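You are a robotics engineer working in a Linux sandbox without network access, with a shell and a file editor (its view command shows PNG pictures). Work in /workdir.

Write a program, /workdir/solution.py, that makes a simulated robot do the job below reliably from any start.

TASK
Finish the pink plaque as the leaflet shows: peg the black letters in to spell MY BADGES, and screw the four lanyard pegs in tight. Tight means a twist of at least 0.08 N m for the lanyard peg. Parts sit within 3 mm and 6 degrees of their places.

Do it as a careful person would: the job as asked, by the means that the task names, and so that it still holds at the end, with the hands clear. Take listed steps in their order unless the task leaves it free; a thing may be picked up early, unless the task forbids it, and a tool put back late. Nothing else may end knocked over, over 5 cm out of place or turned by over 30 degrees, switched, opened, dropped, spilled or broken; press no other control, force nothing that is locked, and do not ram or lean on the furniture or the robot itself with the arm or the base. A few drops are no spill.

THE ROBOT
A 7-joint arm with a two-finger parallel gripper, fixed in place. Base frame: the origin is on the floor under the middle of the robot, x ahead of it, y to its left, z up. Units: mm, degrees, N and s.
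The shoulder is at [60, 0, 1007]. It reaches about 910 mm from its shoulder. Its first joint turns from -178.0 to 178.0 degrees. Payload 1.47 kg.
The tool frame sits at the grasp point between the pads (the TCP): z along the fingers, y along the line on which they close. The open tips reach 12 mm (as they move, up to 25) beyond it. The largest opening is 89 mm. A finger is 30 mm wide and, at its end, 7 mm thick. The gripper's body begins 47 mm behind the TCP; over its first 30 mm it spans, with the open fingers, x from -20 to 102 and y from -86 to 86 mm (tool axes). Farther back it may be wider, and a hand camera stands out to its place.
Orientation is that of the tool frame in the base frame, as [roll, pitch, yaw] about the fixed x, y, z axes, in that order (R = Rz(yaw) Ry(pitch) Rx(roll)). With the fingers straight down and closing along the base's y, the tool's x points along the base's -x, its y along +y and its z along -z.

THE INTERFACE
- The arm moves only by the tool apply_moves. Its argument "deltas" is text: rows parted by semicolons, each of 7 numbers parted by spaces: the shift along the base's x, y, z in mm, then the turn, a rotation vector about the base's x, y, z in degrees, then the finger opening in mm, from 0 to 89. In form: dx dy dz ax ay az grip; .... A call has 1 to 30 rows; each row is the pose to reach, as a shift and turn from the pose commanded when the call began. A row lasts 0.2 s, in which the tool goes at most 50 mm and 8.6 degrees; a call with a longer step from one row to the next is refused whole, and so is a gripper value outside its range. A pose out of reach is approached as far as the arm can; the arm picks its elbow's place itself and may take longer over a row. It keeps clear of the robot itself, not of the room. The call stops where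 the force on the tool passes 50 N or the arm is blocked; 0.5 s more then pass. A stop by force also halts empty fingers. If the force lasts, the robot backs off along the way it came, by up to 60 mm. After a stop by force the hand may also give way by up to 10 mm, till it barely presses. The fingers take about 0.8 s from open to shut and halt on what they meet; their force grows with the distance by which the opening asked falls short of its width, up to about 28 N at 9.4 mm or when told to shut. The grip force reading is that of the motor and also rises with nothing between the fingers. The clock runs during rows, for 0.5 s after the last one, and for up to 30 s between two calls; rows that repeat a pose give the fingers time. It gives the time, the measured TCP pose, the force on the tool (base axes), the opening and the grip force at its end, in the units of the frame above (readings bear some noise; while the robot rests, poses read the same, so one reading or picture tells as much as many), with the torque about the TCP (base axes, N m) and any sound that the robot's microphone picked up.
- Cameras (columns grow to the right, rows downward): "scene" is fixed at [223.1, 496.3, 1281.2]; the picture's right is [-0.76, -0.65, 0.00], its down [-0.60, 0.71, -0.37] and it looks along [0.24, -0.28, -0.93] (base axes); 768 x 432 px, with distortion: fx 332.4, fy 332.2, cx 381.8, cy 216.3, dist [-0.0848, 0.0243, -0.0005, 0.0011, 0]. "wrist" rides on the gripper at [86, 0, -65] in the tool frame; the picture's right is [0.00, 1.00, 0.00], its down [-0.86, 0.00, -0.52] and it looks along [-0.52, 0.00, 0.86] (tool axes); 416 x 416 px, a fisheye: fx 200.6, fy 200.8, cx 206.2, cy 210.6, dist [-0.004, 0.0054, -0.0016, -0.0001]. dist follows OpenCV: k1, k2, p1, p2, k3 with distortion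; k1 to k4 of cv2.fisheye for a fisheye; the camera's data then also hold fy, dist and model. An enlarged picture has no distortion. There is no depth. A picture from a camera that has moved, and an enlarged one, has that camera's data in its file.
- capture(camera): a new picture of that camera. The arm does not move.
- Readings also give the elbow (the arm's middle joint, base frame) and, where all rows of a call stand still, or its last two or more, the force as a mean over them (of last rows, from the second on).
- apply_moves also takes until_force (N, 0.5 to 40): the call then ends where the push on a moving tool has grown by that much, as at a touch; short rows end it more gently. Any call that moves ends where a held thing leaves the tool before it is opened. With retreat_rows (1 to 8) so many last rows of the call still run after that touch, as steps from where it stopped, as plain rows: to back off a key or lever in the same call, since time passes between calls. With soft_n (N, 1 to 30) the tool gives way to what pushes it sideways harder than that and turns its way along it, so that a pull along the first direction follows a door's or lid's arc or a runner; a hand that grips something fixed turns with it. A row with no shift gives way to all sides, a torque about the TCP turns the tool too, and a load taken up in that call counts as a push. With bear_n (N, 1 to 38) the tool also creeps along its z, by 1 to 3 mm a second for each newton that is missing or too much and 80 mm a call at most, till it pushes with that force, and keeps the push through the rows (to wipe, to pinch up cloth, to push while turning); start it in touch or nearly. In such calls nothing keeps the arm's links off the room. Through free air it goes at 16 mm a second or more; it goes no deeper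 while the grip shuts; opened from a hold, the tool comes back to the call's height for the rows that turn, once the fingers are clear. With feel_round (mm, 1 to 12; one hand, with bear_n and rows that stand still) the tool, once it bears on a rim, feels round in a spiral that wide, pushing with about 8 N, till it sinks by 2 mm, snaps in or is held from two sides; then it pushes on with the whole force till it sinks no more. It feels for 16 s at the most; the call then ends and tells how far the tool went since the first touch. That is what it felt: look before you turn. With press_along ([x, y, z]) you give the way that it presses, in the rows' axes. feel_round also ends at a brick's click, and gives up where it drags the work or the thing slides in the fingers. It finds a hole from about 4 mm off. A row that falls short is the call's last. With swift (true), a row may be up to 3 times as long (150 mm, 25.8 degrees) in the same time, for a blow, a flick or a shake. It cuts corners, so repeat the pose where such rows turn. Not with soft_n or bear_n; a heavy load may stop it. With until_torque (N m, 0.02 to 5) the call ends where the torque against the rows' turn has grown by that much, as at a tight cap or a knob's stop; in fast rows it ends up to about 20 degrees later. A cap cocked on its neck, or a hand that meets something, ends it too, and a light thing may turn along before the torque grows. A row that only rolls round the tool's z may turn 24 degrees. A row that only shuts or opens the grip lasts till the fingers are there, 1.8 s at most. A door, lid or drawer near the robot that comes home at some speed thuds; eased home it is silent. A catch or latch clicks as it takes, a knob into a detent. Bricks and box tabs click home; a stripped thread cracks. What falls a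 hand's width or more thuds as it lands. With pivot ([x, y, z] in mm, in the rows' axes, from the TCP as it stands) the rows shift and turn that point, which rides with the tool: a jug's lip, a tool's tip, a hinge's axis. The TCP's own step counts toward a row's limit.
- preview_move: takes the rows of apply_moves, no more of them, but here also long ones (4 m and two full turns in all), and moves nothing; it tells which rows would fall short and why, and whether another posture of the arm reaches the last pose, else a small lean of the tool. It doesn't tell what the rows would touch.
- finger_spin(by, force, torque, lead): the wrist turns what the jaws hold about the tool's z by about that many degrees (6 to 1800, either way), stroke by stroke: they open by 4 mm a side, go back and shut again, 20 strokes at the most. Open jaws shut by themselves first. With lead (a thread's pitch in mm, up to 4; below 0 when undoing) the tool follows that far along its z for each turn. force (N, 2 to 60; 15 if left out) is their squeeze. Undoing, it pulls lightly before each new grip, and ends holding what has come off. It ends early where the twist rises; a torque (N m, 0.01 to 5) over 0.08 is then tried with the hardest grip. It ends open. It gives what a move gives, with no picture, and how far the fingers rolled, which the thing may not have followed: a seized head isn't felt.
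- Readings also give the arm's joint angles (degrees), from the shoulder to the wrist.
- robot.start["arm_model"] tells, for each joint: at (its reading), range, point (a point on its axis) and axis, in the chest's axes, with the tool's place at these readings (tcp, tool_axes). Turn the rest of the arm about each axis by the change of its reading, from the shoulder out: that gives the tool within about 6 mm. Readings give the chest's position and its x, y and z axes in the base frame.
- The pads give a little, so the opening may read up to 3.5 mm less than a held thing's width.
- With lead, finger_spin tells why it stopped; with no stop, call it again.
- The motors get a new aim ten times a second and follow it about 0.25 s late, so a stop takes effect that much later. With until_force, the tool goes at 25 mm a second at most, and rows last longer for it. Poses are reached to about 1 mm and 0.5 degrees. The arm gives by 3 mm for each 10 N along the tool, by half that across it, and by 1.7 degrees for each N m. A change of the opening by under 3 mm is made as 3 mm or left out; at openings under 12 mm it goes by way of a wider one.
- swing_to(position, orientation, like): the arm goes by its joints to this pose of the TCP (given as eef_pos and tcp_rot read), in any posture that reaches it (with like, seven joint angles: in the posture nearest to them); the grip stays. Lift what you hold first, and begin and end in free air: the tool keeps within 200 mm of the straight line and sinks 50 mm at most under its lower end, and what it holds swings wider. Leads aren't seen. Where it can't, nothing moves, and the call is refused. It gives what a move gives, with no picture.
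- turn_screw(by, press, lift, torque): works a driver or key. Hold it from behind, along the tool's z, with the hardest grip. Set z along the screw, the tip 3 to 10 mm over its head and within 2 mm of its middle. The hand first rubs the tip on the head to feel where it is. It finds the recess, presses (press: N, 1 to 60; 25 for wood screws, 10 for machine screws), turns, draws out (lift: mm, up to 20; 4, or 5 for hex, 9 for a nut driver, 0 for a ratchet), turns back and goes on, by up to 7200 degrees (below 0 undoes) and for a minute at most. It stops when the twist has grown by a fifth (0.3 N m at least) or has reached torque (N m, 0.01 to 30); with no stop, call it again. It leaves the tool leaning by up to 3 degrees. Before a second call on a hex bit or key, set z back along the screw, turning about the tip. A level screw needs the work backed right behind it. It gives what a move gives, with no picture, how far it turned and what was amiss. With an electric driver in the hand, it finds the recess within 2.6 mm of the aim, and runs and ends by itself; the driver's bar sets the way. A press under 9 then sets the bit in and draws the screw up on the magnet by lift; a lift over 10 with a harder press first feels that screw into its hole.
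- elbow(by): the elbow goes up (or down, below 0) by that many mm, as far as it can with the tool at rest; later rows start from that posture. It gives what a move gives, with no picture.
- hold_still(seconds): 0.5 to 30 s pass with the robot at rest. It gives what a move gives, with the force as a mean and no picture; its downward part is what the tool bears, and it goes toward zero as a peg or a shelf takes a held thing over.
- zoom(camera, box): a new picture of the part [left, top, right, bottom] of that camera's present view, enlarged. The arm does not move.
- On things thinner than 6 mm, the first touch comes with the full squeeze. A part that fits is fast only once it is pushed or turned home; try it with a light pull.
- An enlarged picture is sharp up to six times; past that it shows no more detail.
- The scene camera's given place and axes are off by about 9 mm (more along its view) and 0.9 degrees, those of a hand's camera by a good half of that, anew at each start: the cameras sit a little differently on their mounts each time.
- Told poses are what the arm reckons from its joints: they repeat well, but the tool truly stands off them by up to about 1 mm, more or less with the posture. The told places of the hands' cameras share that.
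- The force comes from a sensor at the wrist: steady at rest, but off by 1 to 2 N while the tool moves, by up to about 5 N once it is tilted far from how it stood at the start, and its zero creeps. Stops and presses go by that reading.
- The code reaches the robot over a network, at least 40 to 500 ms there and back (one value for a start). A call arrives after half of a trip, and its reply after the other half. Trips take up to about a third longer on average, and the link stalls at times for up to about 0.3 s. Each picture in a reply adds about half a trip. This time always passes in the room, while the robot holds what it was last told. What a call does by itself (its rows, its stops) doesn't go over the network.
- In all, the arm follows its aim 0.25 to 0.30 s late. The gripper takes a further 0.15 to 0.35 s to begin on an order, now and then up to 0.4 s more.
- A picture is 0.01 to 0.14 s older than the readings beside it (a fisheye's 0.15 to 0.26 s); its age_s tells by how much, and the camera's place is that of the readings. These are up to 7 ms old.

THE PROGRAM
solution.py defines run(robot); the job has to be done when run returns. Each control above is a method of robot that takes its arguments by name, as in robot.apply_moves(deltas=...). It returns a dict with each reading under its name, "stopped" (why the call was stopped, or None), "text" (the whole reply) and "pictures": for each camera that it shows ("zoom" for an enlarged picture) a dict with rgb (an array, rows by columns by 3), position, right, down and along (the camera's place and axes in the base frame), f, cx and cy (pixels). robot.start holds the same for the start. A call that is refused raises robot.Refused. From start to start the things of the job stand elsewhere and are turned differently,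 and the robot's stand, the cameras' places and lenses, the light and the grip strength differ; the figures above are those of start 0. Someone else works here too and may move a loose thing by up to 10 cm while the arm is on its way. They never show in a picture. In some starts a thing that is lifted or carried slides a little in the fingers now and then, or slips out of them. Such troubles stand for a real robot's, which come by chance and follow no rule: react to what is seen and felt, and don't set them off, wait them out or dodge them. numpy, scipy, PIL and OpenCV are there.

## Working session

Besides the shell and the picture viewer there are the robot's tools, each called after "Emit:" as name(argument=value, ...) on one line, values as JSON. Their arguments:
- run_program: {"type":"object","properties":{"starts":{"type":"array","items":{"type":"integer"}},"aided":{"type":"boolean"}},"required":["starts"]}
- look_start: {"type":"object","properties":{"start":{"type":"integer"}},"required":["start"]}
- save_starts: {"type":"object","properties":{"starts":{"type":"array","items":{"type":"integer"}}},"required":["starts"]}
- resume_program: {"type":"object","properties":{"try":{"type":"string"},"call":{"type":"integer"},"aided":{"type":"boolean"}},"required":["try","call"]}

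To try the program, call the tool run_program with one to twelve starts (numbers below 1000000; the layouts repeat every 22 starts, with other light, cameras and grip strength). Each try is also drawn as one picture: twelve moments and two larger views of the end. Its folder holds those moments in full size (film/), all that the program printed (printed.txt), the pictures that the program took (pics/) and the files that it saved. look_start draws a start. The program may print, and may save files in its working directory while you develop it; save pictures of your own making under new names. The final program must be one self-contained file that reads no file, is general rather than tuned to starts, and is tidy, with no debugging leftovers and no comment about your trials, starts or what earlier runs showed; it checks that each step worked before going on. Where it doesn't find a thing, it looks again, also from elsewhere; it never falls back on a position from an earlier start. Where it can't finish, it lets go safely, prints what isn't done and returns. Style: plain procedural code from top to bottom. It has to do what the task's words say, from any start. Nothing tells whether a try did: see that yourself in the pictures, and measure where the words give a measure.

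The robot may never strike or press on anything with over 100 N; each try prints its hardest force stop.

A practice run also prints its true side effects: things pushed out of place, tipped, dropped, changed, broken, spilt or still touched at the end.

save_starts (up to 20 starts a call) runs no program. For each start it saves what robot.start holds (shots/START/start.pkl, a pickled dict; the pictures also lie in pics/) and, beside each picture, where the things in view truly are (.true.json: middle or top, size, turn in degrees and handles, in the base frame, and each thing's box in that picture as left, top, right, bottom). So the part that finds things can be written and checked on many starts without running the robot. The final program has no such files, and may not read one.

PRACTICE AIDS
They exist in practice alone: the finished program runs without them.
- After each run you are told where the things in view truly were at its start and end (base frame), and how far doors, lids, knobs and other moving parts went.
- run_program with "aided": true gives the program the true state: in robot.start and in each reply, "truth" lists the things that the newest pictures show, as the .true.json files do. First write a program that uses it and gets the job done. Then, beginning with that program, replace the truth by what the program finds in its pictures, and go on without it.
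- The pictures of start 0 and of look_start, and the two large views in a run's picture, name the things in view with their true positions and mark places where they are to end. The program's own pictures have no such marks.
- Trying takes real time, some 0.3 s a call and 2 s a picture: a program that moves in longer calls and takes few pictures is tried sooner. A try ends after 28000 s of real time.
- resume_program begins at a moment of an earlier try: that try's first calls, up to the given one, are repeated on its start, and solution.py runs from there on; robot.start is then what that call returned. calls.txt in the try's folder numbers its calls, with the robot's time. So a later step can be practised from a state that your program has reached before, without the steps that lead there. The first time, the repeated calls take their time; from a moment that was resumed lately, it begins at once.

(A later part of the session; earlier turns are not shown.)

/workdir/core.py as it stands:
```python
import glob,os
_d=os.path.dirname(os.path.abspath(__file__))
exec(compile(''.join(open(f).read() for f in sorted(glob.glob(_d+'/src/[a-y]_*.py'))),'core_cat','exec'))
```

View /workdir/runs/029_start1031/film.png

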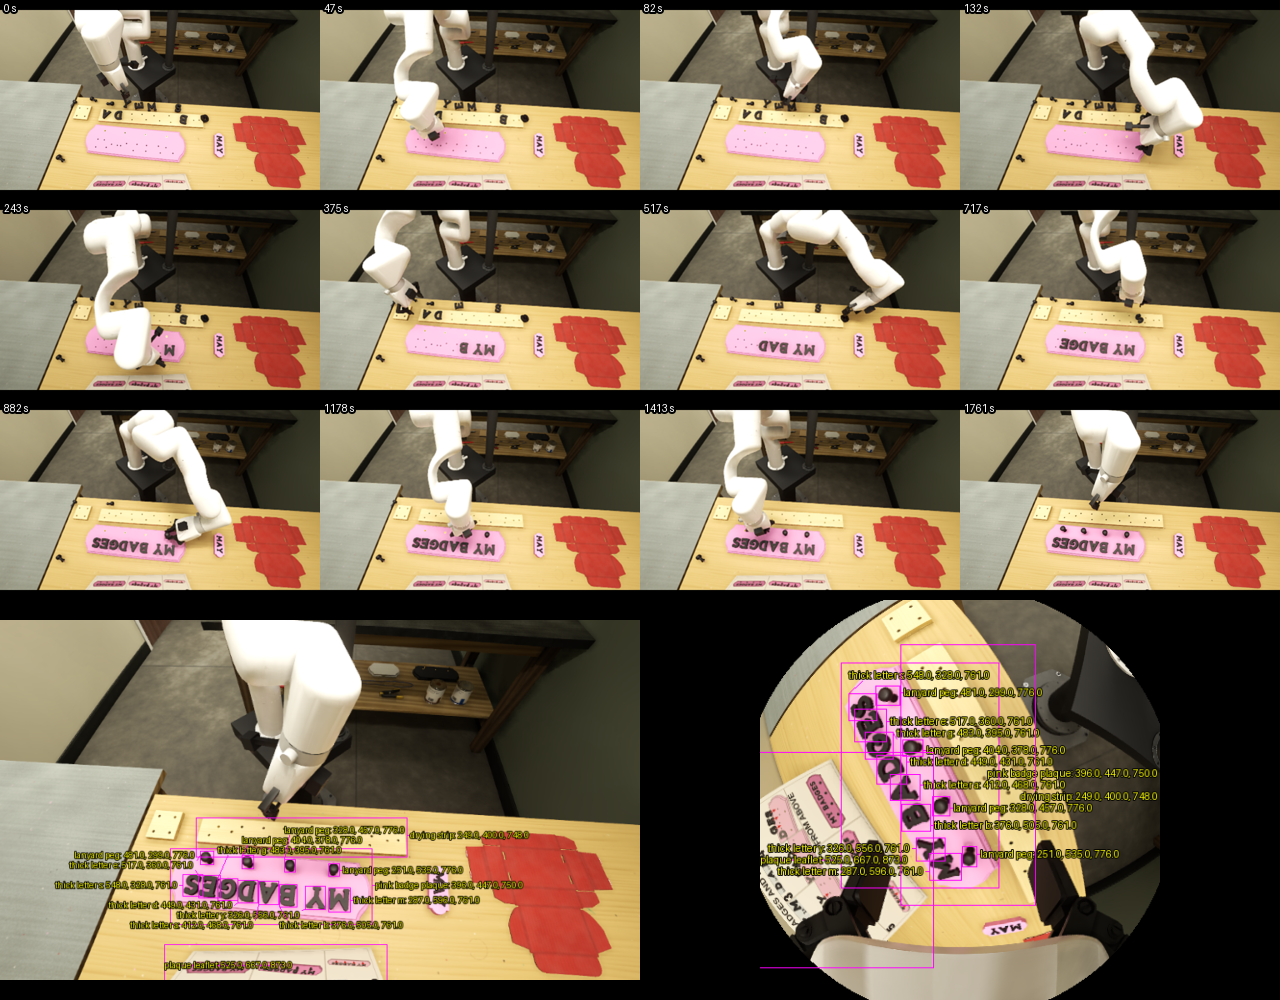

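Emit:
run_program(starts=[2003,2006,2010,2012,2013,2014,2017,2019,2022,2023,2026,2030], aided=false)

```text
start 2003: the program ran to its end; ended at 1553 s after 757 calls; force stops 0; side effects: none; picture: runs/030_start2003/film.png
truly, at the start (base frame, mm): pink badge plaque middle [591.0, 352.0, 750.0], turned -46.0 degrees; thick letter m middle [395.0, 328.0, 758.0], turned -52.0 degrees; thick letter y middle [497.0, 223.0, 758.0], turned -56.0 degrees; thick letter b middle [340.0, 258.0, 747.0], turned -73.0 degrees; thick letter a middle [537.0, 39.0, 749.0], turned -159.0 degrees; thick letter d middle [546.0, 172.0, 758.0], turned -39.0 degrees; thick letter g middle [177.0, 500.0, 751.0], turned -131.0 degrees; thick letter e middle [437.0, 169.0, 750.0], turned 130.0 degrees; thick letter s middle [274.0, 361.0, 750.0], turned -119.0 degrees; lanyard peg middle [685.0, 65.0, 751.0], turned -40.0 degrees; lanyard peg middle [636.0, -43.0, 751.0], turned -54.0 degrees; lanyard peg middle [780.0, -6.0, 751.0], turned -179.0 degrees; lanyard peg middle [826.0, 77.0, 751.0], turned -67.0 degrees
truly, at the end (base frame, mm): pink badge plaque middle [589.0, 353.0, 750.0], turned -47.0 degrees; thick letter m middle [482.0, 504.0, 761.0], turned -47.0 degrees; thick letter y middle [520.0, 463.0, 761.0], turned -47.0 degrees; thick letter b middle [569.0, 411.0, 761.0], turned -47.0 degrees; thick letter a middle [604.0, 373.0, 761.0], turned -46.0 degrees; thick letter d middle [641.0, 336.0, 761.0], turned -47.0 degrees; thick letter g middle [675.0, 300.0, 761.0], turned -46.0 degrees; thick letter e middle [708.0, 265.0, 761.0], turned -47.0 degrees; thick letter s middle [739.0, 232.0, 761.0], turned -46.0 degrees; lanyard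 peg middle [596.0, 284.0, 776.0], turned -64.0 degrees; lanyard peg middle [445.0, 444.0, 776.0], turned 129.0 degrees; lanyard peg middle [672.0, 204.0, 776.0], turned -82.0 degrees; lanyard peg middle [520.0, 364.0, 776.0], turned -73.0 degrees; drying strip middle [420.0, 302.0, 748.0], turned -46.0 degrees; plaque leaflet middle [663.0, 575.0, 873.0], turned -47.0 degrees
truly, parts that move: red gift box right inner wall turns from 90 (shut) to 0 (open) degrees: 0 at the start, 0 to 0 on the way, 0 at the end; red gift box right front ear turns from 90 (shut) to 0 (open) degrees: -0 at the start, -0 to -0 on the way, -0 at the end; red gift box right wall top turns from 90 (shut) to 0 (open) degrees: 0 at the start, 0 to 0 on the way, 0 at the end
All letters are in and all pegs are tight.

start 2006: the program ran to its end; ended at 1686 s after 790 calls; force stops 0; side effects: none; picture: runs/030_start2006/film.png
truly, at the start (base frame, mm): pink badge plaque middle [506.0, 277.0, 750.0], turned -42.0 degrees; thick letter m middle [351.0, 221.0, 758.0], turned -51.0 degrees; thick letter y middle [455.0, 118.0, 758.0], turned -55.0 degrees; thick letter b middle [247.0, 326.0, 758.0], turned -57.0 degrees; thick letter a middle [791.0, 67.0, 749.0], turned 64.0 degrees; thick letter d middle [505.0, 68.0, 758.0], turned -38.0 degrees; thick letter g middle [114.0, 455.0, 750.0], turned -63.0 degrees; thick letter e middle [349.0, 126.0, 750.0], turned 40.0 degrees; thick letter s middle [253.0, 232.0, 749.0], turned -89.0 degrees; lanyard peg middle [703.0, -82.0, 751.0], turned 78.0 degrees; lanyard peg middle [397.0, 65.0, 751.0], turned 63.0 degrees; lanyard peg middle [456.0, -9.0, 751.0], turned -134.0 degrees; lanyard peg middle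 [524.0, -57.0, 751.0], turned 76.0 degrees; drying strip middle [377.0, 196.0, 748.0], turned -45.0 degrees; drying block middle [639.0, -66.0, 748.0], turned -45.0 degrees
truly, at the end (base frame, mm): pink badge plaque middle [504.0, 272.0, 750.0], turned -42.0 degrees; thick letter m middle [387.0, 414.0, 761.0], turned -42.0 degrees; thick letter y middle [428.0, 377.0, 761.0], turned -42.0 degrees; thick letter b middle [481.0, 328.0, 761.0], turned -42.0 degrees; thick letter a middle [519.0, 293.0, 761.0], turned -42.0 degrees; thick letter d middle [558.0, 259.0, 761.0], turned -42.0 degrees; thick letter g middle [594.0, 225.0, 761.0], turned -42.0 degrees; thick letter e middle [631.0, 193.0, 761.0], turned -42.0 degrees; thick letter s middle [664.0, 162.0, 761.0], turned -42.0 degrees; lanyard peg middle [598.0, 130.0, 776.0], turned -46.0 degrees; lanyard peg middle [517.0, 204.0, 776.0], turned 19.0 degrees; lanyard peg middle [435.0, 278.0, 776.0], turned -46.0 degrees; lanyard peg middle [354.0, 352.0, 776.0], turned 123.0 degrees; drying strip middle [377.0, 196.0, 748.0], turned -45.0 degrees; plaque leaflet middle [659.0, 467.0, 873.0], turned -53.0 degrees
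truly, parts that move: red gift box right front ear turns from 90 (shut) to 0 (open) degrees: -0 at the start, -0 to -0 on the way, -0 at the end; red gift box right inner wall turns from 90 (shut) to 0 (open) degrees: 0 at the start, 0 to 0 on the way, 0 at the end; red gift box right wall top turns from 90 (shut) to 0 (open) degrees: 0 at the start, 0 to 0 on the way, 0 at the end; red gift box right back ear turns from 90 (shut) to 0 (open) degrees: 0 at the start, 0 to 0 on the way, 0 at the end
All letters are in and all pegs are tight.

start 2010: the program ran to its end; ended at 1543 s after 804 calls; force stops 0; side effects: none; picture: runs/030_start2010/film.png
truly, at the start (base frame, mm): pink badge plaque middle [590.0, 301.0, 750.0], turned -48.0 degrees; thick letter m middle [387.0, 257.0, 758.0], turned -51.0 degrees; thick letter y middle [490.0, 154.0, 758.0], turned -55.0 degrees; thick letter b middle [129.0, 485.0, 747.0], turned 33.0 degrees; thick letter a middle [393.0, 134.0, 749.0], turned -142.0 degrees; thick letter d middle [459.0, 84.0, 748.0], turned -59.0 degrees; thick letter g middle [152.0, 397.0, 750.0], turned -107.0 degrees; thick letter e middle [346.0, 189.0, 750.0], turned -60.0 degrees; thick letter s middle [255.0, 506.0, 750.0], turned 127.0 degrees; lanyard peg middle [661.0, 31.0, 751.0], turned -24.0 degrees; lanyard peg middle [516.0, 24.0, 751.0], turned -37.0 degrees; lanyard peg middle [786.0, 29.0, 751.0], turned -20.0 degrees; lanyard peg middle [695.0, -53.0, 772.0], turned -49.0 degrees; drying strip middle [412.0, 231.0, 748.0], turned -45.0 degrees; plaque leaflet middle [744.0, 469.0, 873.0], turned -51.0 degrees
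truly, at the end (base frame, mm): pink badge plaque middle [588.0, 302.0, 750.0], turned -48.0 degrees; thick letter m middle [485.0, 456.0, 761.0], turned -48.0 degrees; thick letter y middle [523.0, 415.0, 761.0], turned -48.0 degrees; thick letter b middle [570.0, 361.0, 761.0], turned -48.0 degrees; thick letter a middle [604.0, 323.0, 761.0], turned -48.0 degrees; thick letter d middle [639.0, 284.0, 761.0], turned -48.0 degrees; thick letter g middle [672.0, 247.0, 761.0], turned -48.0 degrees; thick letter e middle [704.0, 210.0, 761.0], turned -48.0 degrees; thick letter s middle [734.0, 177.0, 761.0], turned -48.0 degrees; lanyard peg middle [666.0, 151.0, 776.0], turned -101.0 degrees; lanyard peg middle [593.0, 233.0, 776.0], turned 82.0 degrees; lanyard peg middle [520.0, 315.0, 776.0], turned -62.0 degrees; lanyard peg middle [446.0, 397.0, 776.0], turned -88.0 degrees; drying strip middle [412.0, 231.0, 748.0], turned -45.0 degrees; plaque leaflet middle [744.0, 469.0, 873.0], turned -51.0 degrees; drying block middle [660.0, -50.0, 748.0], turned -49.0 degrees
truly, parts that move: red gift box right inner wall turns from 90 (shut) to 0 (open) degrees: 0 at the start, 0 to 0 on the way, 0 at the end; red gift box right wall top turns from 90 (shut) to 0 (open) degrees: 0 at the start, 0 to 0 on the way, 0 at the end; red gift box right front ear turns from 90 (shut) to 0 (open) degrees: -0 at the start, -0 to -0 on the way, -0 at the end; red gift box right outer wall turns from 90 (shut) to 0 (open) degrees: 0 at the start, 0 to 0 on the way, 0 at the end; red gift box right back ear turns from 90 (shut) to 0 (open) degrees: 0 at the start, 0 to 0 on the way, 0 at the end
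Setback in seat_part: it is not where it was.
All letters are in and all pegs are tight.

start 2012: the program ran to its end; ended at 1679 s after 738 calls; force stops 0; side effects: none; picture: runs/030_start2012/film.png
truly, at the start (base frame, mm): pink badge plaque middle [565.0, 351.0, 750.0], turned -45.0 degrees; thick letter m middle [351.0, 292.0, 758.0], turned -51.0 degrees; thick letter y middle [422.0, 154.0, 755.0], turned 65.0 degrees; thick letter b middle [130.0, 526.0, 747.0], turned -81.0 degrees; thick letter a middle [538.0, 40.0, 755.0], turned 36.0 degrees; thick letter d middle [462.0, 76.0, 748.0], turned -139.0 degrees; thick letter g middle [113.0, 438.0, 750.0], turned -38.0 degrees; thick letter e middle [336.0, 195.0, 750.0], turned 148.0 degrees; thick letter s middle [270.0, 575.0, 750.0], turned -170.0 degrees; lanyard peg middle [735.0, 76.0, 751.0], turned 158.0 degrees; lanyard peg middle [587.0, -75.0, 751.0], turned -107.0 degrees; lanyard peg middle [555.0, -19.0, 751.0], turned -168.0 degrees; lanyard peg middle [709.0, 32.0, 751.0], turned 159.0 degrees; drying strip middle [377.0, 267.0, 748.0], turned -45.0 degrees; plaque leaflet middle [738.0, 469.0, 873.0], turned -50.0 degrees
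truly, at the end (base frame, mm): pink badge plaque middle [562.0, 350.0, 750.0], turned -45.0 degrees; thick letter m middle [451.0, 498.0, 761.0], turned -45.0 degrees; thick letter y middle [490.0, 459.0, 761.0], turned -45.0 degrees; thick letter b middle [541.0, 408.0, 761.0], turned -45.0 degrees; thick letter a middle [577.0, 371.0, 761.0], turned -45.0 degrees; thick letter d middle [614.0, 334.0, 761.0], turned -45.0 degrees; thick letter g middle [649.0, 300.0, 761.0], turned -45.0 degrees; thick letter e middle [684.0, 265.0, 761.0], turned -45.0 degrees; thick letter s middle [716.0, 234.0, 761.0], turned -45.0 degrees; lanyard peg middle [649.0, 204.0, 776.0], turned 64.0 degrees; lanyard peg middle [415.0, 437.0, 776.0], turned -40.0 degrees; lanyard peg middle [571.0, 282.0, 776.0], turned -60.0 degrees; lanyard peg middle [493.0, 359.0, 776.0], turned -55.0 degrees; drying strip middle [377.0, 267.0, 748.0], turned -45.0 degrees; plaque leaflet middle [738.0, 469.0, 873.0], turned -50.0 degrees; drying block middle [638.0, 5.0, 748.0], turned -45.0 degrees
truly, parts that move: red gift box right inner wall turns from 90 (shut) to 0 (open) degrees: 0 at the start, 0 to 0 on the way, 0 at the end; red gift box right wall top turns from 90 (shut) to 0 (open) degrees: 0 at the start, 0 to 0 on the way, 0 at the end; red gift box right front ear turns from 90 (shut) to 0 (open) degrees: -0 at the start, -0 to -0 on the way, -0 at the end
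All letters are in and all pegs are tight.

start 2013: the program ran to its end; ended at 1803 s after 880 calls; force stops 0; side effects: none; picture: runs/030_start2013/film.png
truly, at the start (base frame, mm): pink badge plaque middle [522.0, 518.0, 750.0], turned -44.0 degrees; thick letter m middle [387.0, 398.0, 758.0], turned -51.0 degrees; thick letter y middle [490.0, 295.0, 758.0], turned -55.0 degrees; thick letter b middle [205.0, 647.0, 747.0], turned 129.0 degrees; thick letter a middle [593.0, 192.0, 758.0], turned -58.0 degrees; thick letter d middle [540.0, 244.0, 758.0], turned -38.0 degrees; thick letter g middle [395.0, 277.0, 750.0], turned 27.0 degrees; thick letter e middle [314.0, 363.0, 750.0], turned 27.0 degrees; thick letter s middle [266.0, 604.0, 750.0], turned 45.0 degrees; lanyard peg middle [481.0, 185.0, 751.0], turned -127.0 degrees; lanyard peg middle [438.0, 228.0, 751.0], turned -152.0 degrees; lanyard peg middle [757.0, 141.0, 751.0], turned -112.0 degrees; lanyard peg middle [611.0, 133.0, 751.0], turned 21.0 degrees
truly, at the end (base frame, mm): pink badge plaque middle [519.0, 513.0, 750.0], turned -43.0 degrees; thick letter m middle [404.0, 658.0, 761.0], turned -43.0 degrees; thick letter y middle [444.0, 620.0, 761.0], turned -43.0 degrees; thick letter b middle [496.0, 571.0, 761.0], turned -43.0 degrees; thick letter a middle [534.0, 535.0, 761.0], turned -43.0 degrees; thick letter d middle [572.0, 500.0, 761.0], turned -43.0 degrees; thick letter g middle [608.0, 466.0, 761.0], turned -43.0 degrees; thick letter e middle [644.0, 432.0, 761.0], turned -43.0 degrees; thick letter s middle [676.0, 401.0, 761.0], turned -43.0 degrees; lanyard peg middle [370.0, 596.0, 776.0], turned -42.0 degrees; lanyard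 peg middle [530.0, 445.0, 776.0], turned 174.0 degrees; lanyard peg middle [450.0, 521.0, 776.0], turned -13.0 degrees; lanyard peg middle [610.0, 370.0, 776.0], turned -78.0 degrees; drying strip middle [412.0, 373.0, 748.0], turned -45.0 degrees; little name plaque middle [217.0, 747.0, 749.0], turned 39.0 degrees; plaque leaflet middle [768.0, 568.0, 873.0], turned -41.0 degrees
truly, parts that move: red gift box right inner wall turns from 90 (shut) to 0 (open) degrees: 0 at the start, 0 to 0 on the way, 0 at the end; red gift box right wall top turns from 90 (shut) to 0 (open) degrees: 0 at the start, 0 to 0 on the way, 0 at the end; red gift box right front ear turns from 90 (shut) to 0 (open) degrees: -0 at the start, -0 to -0 on the way, -0 at the end; red gift box right back ear turns from 90 (shut) to 0 (open) degrees: 0 at the start, 0 to 0 on the way, 0 at the end
Setback in seat_part: it slipped out of the fingers.
All letters are in and all pegs are tight.

start 2014: the program ran to its end; ended at 1724 s after 747 calls; force stops 0; side effects: none; picture: runs/030_start2014/film.png
truly, at the start (base frame, mm): pink badge plaque middle [535.0, 359.0, 750.0], turned -46.0 degrees; thick letter m middle [316.0, 328.0, 758.0], turned -51.0 degrees; thick letter y middle [411.0, 283.0, 758.0], turned -159.0 degrees; thick letter b middle [96.0, 546.0, 747.0], turned 53.0 degrees; thick letter a middle [372.0, 147.0, 748.0], turned -129.0 degrees; thick letter d middle [470.0, 174.0, 758.0], turned -38.0 degrees; thick letter g middle [132.0, 423.0, 750.0], turned -119.0 degrees; thick letter e middle [324.0, 235.0, 754.0], turned -56.0 degrees; thick letter s middle [180.0, 352.0, 750.0], turned 115.0 degrees; lanyard peg middle [725.0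, 76.0, 751.0], turned -65.0 degrees; lanyard peg middle [566.0, -48.0, 751.0], turned -71.0 degrees; lanyard peg middle [424.0, 108.0, 751.0], turned -152.0 degrees; lanyard peg middle [652.0, 7.0, 751.0], turned -96.0 degrees; drying strip middle [341.0, 302.0, 748.0], turned -45.0 degrees; drying block middle [603.0, 41.0, 748.0], turned -45.0 degrees; plaque leaflet middle [620.0, 576.0, 873.0], turned -47.0 degrees
truly, at the end (base frame, mm): pink badge plaque middle [532.0, 356.0, 750.0], turned -46.0 degrees; thick letter m middle [425.0, 506.0, 761.0], turned -46.0 degrees; thick letter y middle [463.0, 465.0, 761.0], turned -46.0 degrees; thick letter b middle [513.0, 414.0, 761.0], turned -46.0 degrees; thick letter a middle [548.0, 376.0, 761.0], turned -46.0 degrees; thick letter d middle [585.0, 339.0, 761.0], turned -46.0 degrees; thick letter g middle [619.0, 303.0, 761.0], turned -46.0 degrees; thick letter e middle [653.0, 268.0, 761.0], turned -46.0 degrees; thick letter s middle [684.0, 236.0, 761.0], turned -46.0 degrees; lanyard peg middle [540.0, 287.0, 776.0], turned -70.0 degrees; lanyard peg middle [388.0, 446.0, 776.0], turned 147.0 degrees; lanyard peg middle [464.0, 366.0, 776.0], turned -52.0 degrees; lanyard peg middle [616.0, 208.0, 776.0], turned -53.0 degrees; drying strip middle [341.0, 302.0, 748.0], turned -45.0 degrees; plaque leaflet middle [620.0, 576.0, 873.0], turned -47.0 degrees; drying block middle [603.0, 41.0, 748.0], turned -45.0 degrees
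truly, parts that move: red gift box right inner wall turns from 90 (shut) to 0 (open) degrees: 0 at the start, 0 to 0 on the way, 0 at the end; red gift box right outer wall turns from 90 (shut) to 0 (open) degrees: 0 at the start, 0 to 0 on the way, 0 at the end; red gift box right wall top turns from 90 (shut) to 0 (open) degrees: 0 at the start, 0 to 0 on the way, 0 at the end; red gift box right front ear turns from 90 (shut) to 0 (open) degrees: -0 at the start, -0 to -0 on the way, -0 at the end; red gift box right back ear turns from 90 (shut) to 0 (open) degrees: 0 at the start, 0 to 0 on the way, 0 at the end
Setback in seat_part: it is not where it was.
All letters are in and all pegs are tight.

start 2017: the program ran to its end; ended at 1569 s after 792 calls; force stops 0; side effects: none; picture: runs/030_start2017/film.png
truly, at the start (base frame, mm): pink badge plaque middle [555.0, 459.0, 750.0], turned -50.0 degrees; thick letter m middle [294.0, 390.0, 750.0], turned 116.0 degrees; thick letter y middle [467.0, 192.0, 748.0], turned -160.0 degrees; thick letter b middle [374.0, 318.0, 747.0], turned 40.0 degrees; thick letter a middle [593.0, 192.0, 758.0], turned -58.0 degrees; thick letter d middle [769.0, 161.0, 748.0], turned -103.0 degrees; thick letter g middle [269.0, 689.0, 750.0], turned 72.0 degrees; thick letter e middle [437.0, 347.0, 758.0], turned -34.0 degrees; thick letter s middle [136.0, 578.0, 750.0], turned 110.0 degrees; lanyard peg middle [568.0, 76.0, 751.0], turned -129.0 degrees; lanyard peg middle [732.0, 78.0, 751.0], turned 78.0 degrees; lanyard peg middle [419.0, 243.0, 751.0], turned -122.0 degrees; lanyard peg middle [650.0, 46.0, 751.0], turned 176.0 degrees; drying strip middle [412.0, 373.0, 748.0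], turned -45.0 degrees
truly, at the end (base frame, mm): pink badge plaque middle [553.0, 460.0, 750.0], turned -50.0 degrees; thick letter m middle [454.0, 616.0, 761.0], turned -50.0 degrees; thick letter y middle [490.0, 573.0, 761.0], turned -50.0 degrees; thick letter b middle [537.0, 519.0, 761.0], turned -50.0 degrees; thick letter a middle [570.0, 480.0, 761.0], turned -49.0 degrees; thick letter d middle [604.0, 440.0, 761.0], turned -50.0 degrees; thick letter g middle [636.0, 402.0, 761.0], turned -50.0 degrees; thick letter e middle [668.0, 365.0, 761.0], turned -50.0 degrees; thick letter s middle [696.0, 331.0, 761.0], turned -50.0 degrees; lanyard peg middle [414.0, 559.0, 776.0], turned -172.0 degrees; lanyard peg middle [628.0, 307.0, 776.0], turned -61.0 degrees; lanyard peg middle [485.0, 475.0, 776.0], turned -46.0 degrees; lanyard peg middle [556.0, 391.0, 776.0], turned -36.0 degrees; drying strip middle [412.0, 373.0, 748.0], turned -45.0 degrees; plaque leaflet middle [806.0, 533.0, 873.0], turned -40.0 degrees
truly, parts that move: red gift box right inner wall turns from 90 (shut) to 0 (open) degrees: 0 at the start, 0 to 0 on the way, 0 at the end; red gift box right wall top turns from 90 (shut) to 0 (open) degrees: 0 at the start, 0 to 0 on the way, 0 at the end; red gift box right front ear turns from 90 (shut) to 0 (open) degrees: -0 at the start, -0 to -0 on the way, -0 at the end; red gift box right back ear turns from 90 (shut) to 0 (open) degrees: 0 at the start, 0 to 0 on the way, 0 at the end
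Setback in seat_part: it slipped out of the fingers.
All letters are in and all pegs are tight.

start 2019: the program ran to its end; ended at 1532 s after 773 calls; force stops 0; side effects: none; picture: runs/030_start2019/film.png
truly, at the start (base frame, mm): pink badge plaque middle [572.0, 353.0, 750.0], turned -42.0 degrees; thick letter m middle [288.0, 320.0, 750.0], turned -152.0 degrees; thick letter y middle [546.0, 59.0, 749.0], turned -49.0 degrees; thick letter b middle [318.0, 397.0, 758.0], turned -57.0 degrees; thick letter a middle [589.0, 13.0, 749.0], turned -126.0 degrees; thick letter d middle [576.0, 138.0, 758.0], turned -38.0 degrees; thick letter g middle [173.0, 533.0, 750.0], turned 129.0 degrees; thick letter e middle [445.0, 171.0, 750.0], turned -133.0 degrees; thick letter s middle [336.0, 591.0, 750.0], turned 173.0 degrees; lanyard peg middle [674.0, 5.0, 772.0], turned -45.0 degrees; lanyard peg middle [659.0, -40.0, 751.0], turned -46.0 degrees; lanyard peg middle [728.0, -70.0, 751.0], turned -71.0 degrees; lanyard peg middle [797.0, 125.0, 751.0], turned -113.0 degrees; drying strip middle [447.0, 267.0, 748.0], turned -45.0 degrees; drying block middle [709.0, 5.0, 748.0], turned -45.0 degrees
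truly, at the end (base frame, mm): pink badge plaque middle [567.0, 353.0, 750.0], turned -42.0 degrees; thick letter m middle [448.0, 494.0, 761.0], turned -42.0 degrees; thick letter y middle [489.0, 457.0, 761.0], turned -42.0 degrees; thick letter b middle [543.0, 410.0, 761.0], turned -42.0 degrees; thick letter a middle [581.0, 375.0, 761.0], turned -42.0 degrees; thick letter d middle [620.0, 341.0, 761.0], turned -42.0 degrees; thick letter g middle [657.0, 308.0, 761.0], turned -42.0 degrees; thick letter e middle [694.0, 275.0, 761.0], turned -42.0 degrees; thick letter s middle [727.0, 245.0, 761.0], turned -42.0 degrees; lanyard peg middle [415.0, 431.0, 776.0], turned 96.0 degrees; lanyard peg middle [498.0, 358.0, 776.0], turned -38.0 degrees; lanyard peg middle [662.0, 212.0, 776.0], turned -58.0 degrees; lanyard peg middle [580.0, 285.0, 776.0], turned -43.0 degrees; drying strip middle [447.0, 267.0, 748.0], turned -45.0 degrees; plaque leaflet middle [841.0, 398.0, 873.0], turned -49.0 degrees
truly, parts that move: red gift box right front ear turns from 90 (shut) to 0 (open) degrees: -0 at the start, -0 to -0 on the way, -0 at the end; red gift box right inner wall turns from 90 (shut) to 0 (open) degrees: 0 at the start, 0 to 0 on the way, 0 at the end; red gift box right wall top turns from 90 (shut) to 0 (open) degrees: 0 at the start, 0 to 0 on the way, 0 at the end; red gift box right outer wall turns from 90 (shut) to 0 (open) degrees: 0 at the start, 0 to 0 on the way, 0 at the end
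Setback in seat_part: it did not stay in its holes.
All letters are in and all pegs are tight.

start 2022: the program ran to its end; ended at 1677 s after 733 calls; force stops 0; side effects: none; picture: runs/030_start2022/film.png
truly, at the start (base frame, mm): pink badge plaque middle [584.0, 326.0, 750.0], turned -45.0 degrees; thick letter m middle [387.0, 257.0, 758.0], turned -51.0 degrees; thick letter y middle [444.0, 89.0, 749.0], turned -44.0 degrees; thick letter b middle [316.0, 529.0, 747.0], turned -153.0 degrees; thick letter a middle [807.0, 96.0, 749.0], turned 133.0 degrees; thick letter d middle [472.0, 43.0, 748.0], turned 46.0 degrees; thick letter g middle [123.0, 452.0, 750.0], turned 101.0 degrees; thick letter e middle [367.0, 164.0, 750.0], turned 27.0 degrees; thick letter s middle [300.0, 233.0, 750.0], turned -111.0 degrees; lanyard peg middle [569.0, -51.0, 751.0], turned -82.0 degrees; lanyard peg middle [683.0, 3.0, 772.0], turned -45.0 degrees; lanyard peg middle [683.0, -68.0, 772.0], turned -45.0 degrees; lanyard peg middle [743.0, -63.0, 751.0], turned -68.0 degrees; drying block middle [683.0, -33.0, 748.0], turned -45.0 degrees; drying strip middle [412.0, 231.0, 748.0], turned -45.0 degrees
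truly, at the end (base frame, mm): pink badge plaque middle [579.0, 325.0, 750.0], turned -45.0 degrees; thick letter m middle [468.0, 473.0, 761.0], turned -45.0 degrees; thick letter y middle [508.0, 433.0, 761.0], turned -45.0 degrees; thick letter b middle [558.0, 382.0, 761.0], turned -45.0 degrees; thick letter a middle [594.0, 346.0, 761.0], turned -45.0 degrees; thick letter d middle [632.0, 309.0, 761.0], turned -45.0 degrees; thick letter g middle [666.0, 274.0, 761.0], turned -45.0 degrees; thick letter e middle [701.0, 239.0, 761.0], turned -45.0 degrees; thick letter s middle [732.0, 208.0, 761.0], turned -45.0 degrees; lanyard peg middle [588.0, 256.0, 776.0], turned -23.0 degrees; lanyard peg middle [510.0, 334.0, 776.0], turned -86.0 degrees; lanyard peg middle [432.0, 412.0, 776.0], turned 170.0 degrees; lanyard peg middle [666.0, 178.0, 776.0], turned -28.0 degrees; drying strip middle [412.0, 231.0, 748.0], turned -45.0 degrees; plaque leaflet middle [713.0, 505.0, 873.0], turned -50.0 degrees
truly, parts that move: red gift box right inner wall turns from 90 (shut) to 0 (open) degrees: 0 at the start, 0 to 0 on the way, 0 at the end; red gift box right wall top turns from 90 (shut) to 0 (open) degrees: 0 at the start, 0 to 0 on the way, 0 at the end; red gift box right front ear turns from 90 (shut) to 0 (open) degrees: -0 at the start, -0 to -0 on the way, -0 at the end; red gift box right back ear turns from 90 (shut) to 0 (open) degrees: 0 at the start, 0 to 0 on the way, 0 at the end
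All letters are in and all pegs are tight.

start 2023: the program ran to its end; ended at 1683 s after 756 calls; force stops 0; side effects: none; picture: runs/030_start2023/film.png
truly, at the start (base frame, mm): pink badge plaque middle [506.0, 465.0, 750.0], turned -44.0 degrees; thick letter m middle [445.0, 173.0, 750.0], turned -117.0 degrees; thick letter y middle [461.0, 308.0, 758.0], turned -55.0 degrees; thick letter b middle [115.0, 520.0, 747.0], turned -109.0 degrees; thick letter a middle [728.0, 239.0, 749.0], turned -153.0 degrees; thick letter d middle [511.0, 257.0, 758.0], turned -38.0 degrees; thick letter g middle [164.0, 459.0, 750.0], turned 65.0 degrees; thick letter e middle [522.0, 106.0, 750.0], turned 69.0 degrees; thick letter s middle [272.0, 371.0, 750.0], turned -98.0 degrees; lanyard peg middle [731.0, 112.0, 751.0], turned 63.0 degrees; lanyard peg middle [628.0, 148.0, 751.0], turned 103.0 degrees; lanyard peg middle [707.0, 49.0, 751.0], turned -27.0 degrees; lanyard peg middle [549.0, 19.0, 749.0], turned -109.0 degrees; drying block middle [638.0, 76.0, 748.0], turned -45.0 degrees; drying strip middle [384.0, 386.0, 748.0], turned -45.0 degrees
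truly, at the end (base frame, mm): pink badge plaque middle [505.0, 464.0, 750.0], turned -44.0 degrees; thick letter m middle [391.0, 610.0, 761.0], turned -44.0 degrees; thick letter y middle [432.0, 571.0, 761.0], turned -45.0 degrees; thick letter b middle [483.0, 521.0, 761.0], turned -44.0 degrees; thick letter a middle [520.0, 485.0, 761.0], turned -44.0 degrees; thick letter d middle [557.0, 448.0, 761.0], turned -44.0 degrees; thick letter g middle [593.0, 414.0, 761.0], turned -44.0 degrees; thick letter e middle [628.0, 380.0, 761.0], turned -44.0 degrees; thick letter s middle [660.0, 349.0, 761.0], turned -44.0 degrees; lanyard peg middle [357.0, 549.0, 776.0], turned -20.0 degrees; lanyard peg middle [515.0, 395.0, 776.0], turned -71.0 degrees; lanyard peg middle [593.0, 318.0, 776.0], turned -88.0 degrees; lanyard peg middle [436.0, 472.0, 776.0], turned -29.0 degrees; drying strip middle [384.0, 386.0, 748.0], turned -45.0 degrees; plaque leaflet middle [677.0, 609.0, 873.0], turned -50.0 degrees
truly, parts that move: red gift box right inner wall turns from 90 (shut) to 0 (open) degrees: 0 at the start, 0 to 0 on the way, 0 at the end; red gift box right outer wall turns from 90 (shut) to 0 (open) degrees: 0 at the start, 0 to 0 on the way, 0 at the end; red gift box right front ear turns from 90 (shut) to 0 (open) degrees: -0 at the start, -0 to -0 on the way, -0 at the end; red gift box right wall top turns from 90 (shut) to 0 (open) degrees: 0 at the start, 0 to 0 on the way, 0 at the end
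Setback in seat_part: it is not where it was.
All letters are in and all pegs are tight.

start 2026: the program ran to its end; ended at 2036 s after 814 calls; force stops 0; side effects: none; picture: runs/030_start2026/film.png
truly, at the start (base frame, mm): pink badge plaque middle [538.0, 353.0, 750.0], turned 138.0 degrees; thick letter m middle [351.0, 292.0, 758.0], turned -51.0 degrees; thick letter y middle [455.0, 189.0, 758.0], turned -55.0 degrees; thick letter b middle [240.0, 575.0, 747.0], turned 68.0 degrees; thick letter a middle [558.0, 86.0, 758.0], turned -58.0 degrees; thick letter d middle [505.0, 138.0, 758.0], turned -38.0 degrees; thick letter g middle [137.0, 496.0, 750.0], turned -154.0 degrees; thick letter e middle [355.0, 191.0, 750.0], turned -58.0 degrees; thick letter s middle [238.0, 302.0, 750.0], turned 13.0 degrees; lanyard peg middle [410.0, 119.0, 751.0], turned -157.0 degrees; lanyard peg middle [699.0, 51.0, 751.0], turned -107.0 degrees; lanyard peg middle [805.0, 149.0, 751.0], turned -45.0 degrees; lanyard peg middle [521.0, 28.0, 751.0], turned -84.0 degrees; drying block middle [639.0, 5.0, 748.0], turned -45.0 degrees; drying strip middle [377.0, 267.0, 748.0], turned -45.0 degrees
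truly, at the end (base frame, mm): pink badge plaque middle [532.0, 356.0, 750.0], turned 139.0 degrees; thick letter m middle [654.0, 217.0, 761.0], turned 139.0 degrees; thick letter y middle [611.0, 254.0, 761.0], turned 139.0 degrees; thick letter b middle [557.0, 300.0, 761.0], turned 139.0 degrees; thick letter a middle [519.0, 334.0, 761.0], turned 139.0 degrees; thick letter d middle [479.0, 368.0, 761.0], turned 139.0 degrees; thick letter g middle [441.0, 401.0, 761.0], turned 139.0 degrees; thick letter e middle [404.0, 432.0, 761.0], turned 139.0 degrees; thick letter s middle [370.0, 462.0, 761.0], turned 139.0 degrees; lanyard peg middle [684.0, 280.0, 776.0], turned -52.0 degrees; lanyard peg middle [434.0, 496.0, 776.0], turned 113.0 degrees; lanyard peg middle [601.0, 352.0, 776.0], turned 110.0 degrees; lanyard peg middle [518.0, 424.0, 776.0], turned 95.0 degrees; drying strip middle [377.0, 267.0, 748.0], turned -45.0 degrees; plaque leaflet middle [695.0, 539.0, 873.0], turned -55.0 degrees
truly, parts that move: red gift box right inner wall turns from 90 (shut) to 0 (open) degrees: 0 at the start, 0 to 0 on the way, 0 at the end; red gift box right back ear turns from 90 (shut) to 0 (open) degrees: 0 at the start, 0 to 0 on the way, 0 at the end; red gift box right front ear turns from 90 (shut) to 0 (open) degrees: -0 at the start, -0 to -0 on the way, -0 at the end; red gift box right wall top turns from 90 (shut) to 0 (open) degrees: 0 at the start, 0 to 0 on the way, 0 at the end
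All letters are in and all pegs are tight.

start 2030: the program ran to its end; ended at 1524 s after 738 calls; force stops 0; side effects: none; picture: runs/030_start2030/film.png
truly, at the start (base frame, mm): pink badge plaque middle [517.0, 344.0, 750.0], turned -49.0 degrees; thick letter m middle [351.0, 292.0, 758.0], turned -51.0 degrees; thick letter y middle [455.0, 189.0, 758.0], turned -55.0 degrees; thick letter b middle [208.0, 547.0, 747.0], turned -151.0 degrees; thick letter a middle [558.0, 86.0, 758.0], turned -58.0 degrees; thick letter d middle [505.0, 138.0, 758.0], turned -38.0 degrees; thick letter g middle [108.0, 523.0, 750.0], turned 13.0 degrees; thick letter e middle [273.0, 268.0, 750.0], turned 72.0 degrees; thick letter s middle [216.0, 356.0, 751.0], turned 37.0 degrees; lanyard peg middle [807.0, 163.0, 751.0], turned -18.0 degrees; lanyard peg middle [390.0, 132.0, 751.0], turned -101.0 degrees; lanyard peg middle [708.0, 91.0, 751.0], turned 78.0 degrees; lanyard peg middle [530.0, 19.0, 751.0], turned 64.0 degrees; drying strip middle [377.0, 267.0, 748.0], turned -45.0 degrees
truly, at the end (base frame, mm): pink badge plaque middle [515.0, 340.0, 750.0], turned -49.0 degrees; thick letter m middle [414.0, 495.0, 761.0], turned -49.0 degrees; thick letter y middle [451.0, 452.0, 761.0], turned -49.0 degrees; thick letter b middle [498.0, 399.0, 761.0], turned -49.0 degrees; thick letter a middle [532.0, 360.0, 761.0], turned -49.0 degrees; thick letter d middle [566.0, 320.0, 761.0], turned -49.0 degrees; thick letter g middle [598.0, 283.0, 761.0], turned -49.0 degrees; thick letter e middle [631.0, 247.0, 761.0], turned -49.0 degrees; thick letter s middle [661.0, 213.0, 761.0], turned -49.0 degrees; lanyard peg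 middle [374.0, 436.0, 776.0], turned 139.0 degrees; lanyard peg middle [447.0, 353.0, 776.0], turned -40.0 degrees; lanyard peg middle [519.0, 270.0, 776.0], turned -32.0 degrees; lanyard peg middle [592.0, 188.0, 776.0], turned 118.0 degrees; drying strip middle [377.0, 267.0, 748.0], turned -45.0 degrees; plaque leaflet middle [724.0, 512.0, 873.0], turned -38.0 degrees
truly, parts that move: red gift box right inner wall turns from 90 (shut) to 0 (open) degrees: 0 at the start, 0 to 0 on the way, 0 at the end; red gift box right wall top turns from 90 (shut) to 0 (open) degrees: 0 at the start, 0 to 0 on the way, 0 at the end; red gift box right front ear turns from 90 (shut) to 0 (open) degrees: -0 at the start, -0 to -0 on the way, -0 at the end
All letters are in and all pegs are tight.
```

```bash
cd /workdir && python3 - <<'E'
s=open('v29.py').read()
D='''D={2003:("482 504 520 463 569 411 604 373 641 336 675 300 708 265 739 232","596 284 445 444 672 204 520 364"),
2006:("387 414 428 377 481 328 519 293 558 259 594 225 631 193 664 162","598 130 517 204 435 278 354 352"),
2010:("485 456 523 415 570 361 604 323 639 284 672 247 704 210 734 177","666 151 593 233 520 315 446 397"),
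2012:("451 498 490 459 541 408 577 371 614 334 649 300 684 265 716 234","649 204 415 437 571 282 493 359"),
2013:("404 658 444 620 496 571 534 535 572 500 608 466 644 432 676 401","370 596 530 445 450 521 610 370"),
2014:("425 506 463 465 513 414 548 376 585 339 619 303 653 268 684 236","540 287 388 446 464 366 616 208"),
2017:("454 616 490 573 537 519 570 480 604 440 636 402 668 365 696 331","414 559 628 307 485 475 556 391"),
2019:("448 494 489 457 543 410 581 375 620 341 657 308 694 275 727 245","415 431 498 358 662 212 580 285"),
2022:("468 473 508 433 558 382 594 346 632 309 666 274 701 239 732 208","588 256 510 334 432 412 666 178"),
2023:("391 610 432 571 483 521 520 485 557 448 593 414 628 380 660 349","357 549 515 395 593 318 436 472"),
2026:("654 217 611 254 557 300 519 334 479 368 441 401 404 432 370 462","684 280 434 496 601 352 518 424"),
2030:("414 495 451 452 498 399 532 360 566 320 598 283 631 247 661 213","374 436 447 353 519 270 592 188")}
'''
exec(s[:s.index('D={')]+D+s[s.index('P=np'):])
E
cmp solution.py runs/030_start2030/solution.py && cmp solution.py runs/029_start1012/solution.py && echo same file; cat runs/029_*/printed.txt runs/030_*/printed.txt | sort | uniq -c
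```

```text
2003 1.0 0.6
2006 0.7 0.8
2010 0.6 1.0
2012 0.7 0.5
2013 0.7 0.5
2014 0.8 0.7
2017 0.5 0.8
2019 0.7 1.0
2022 0.5 0.6
2023 0.7 0.8
2026 0.8 0.7
2030 0.8 0.9
same file
     24 All letters are in and all pegs are tight.
      1 Setback in seat_part: it did not stay in its holes.
      6 Setback in seat_part: it is not where it was.
      5 Setback in seat_part: it slipped out of the fingers.
      2 Setback in seat_part: no grasp was found.
```

View /workdir/runs/030_start2019/film.png

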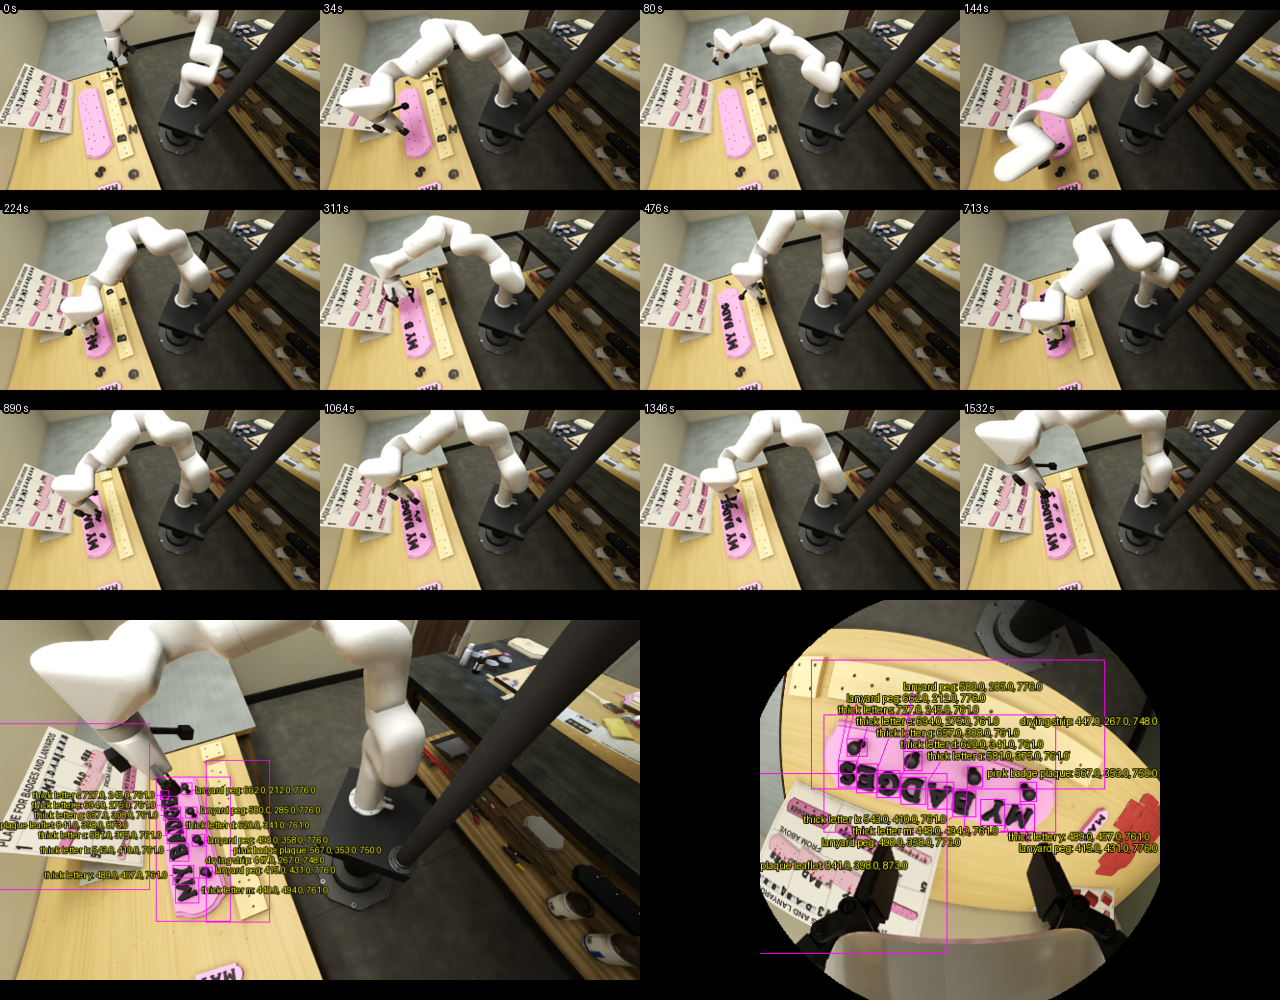

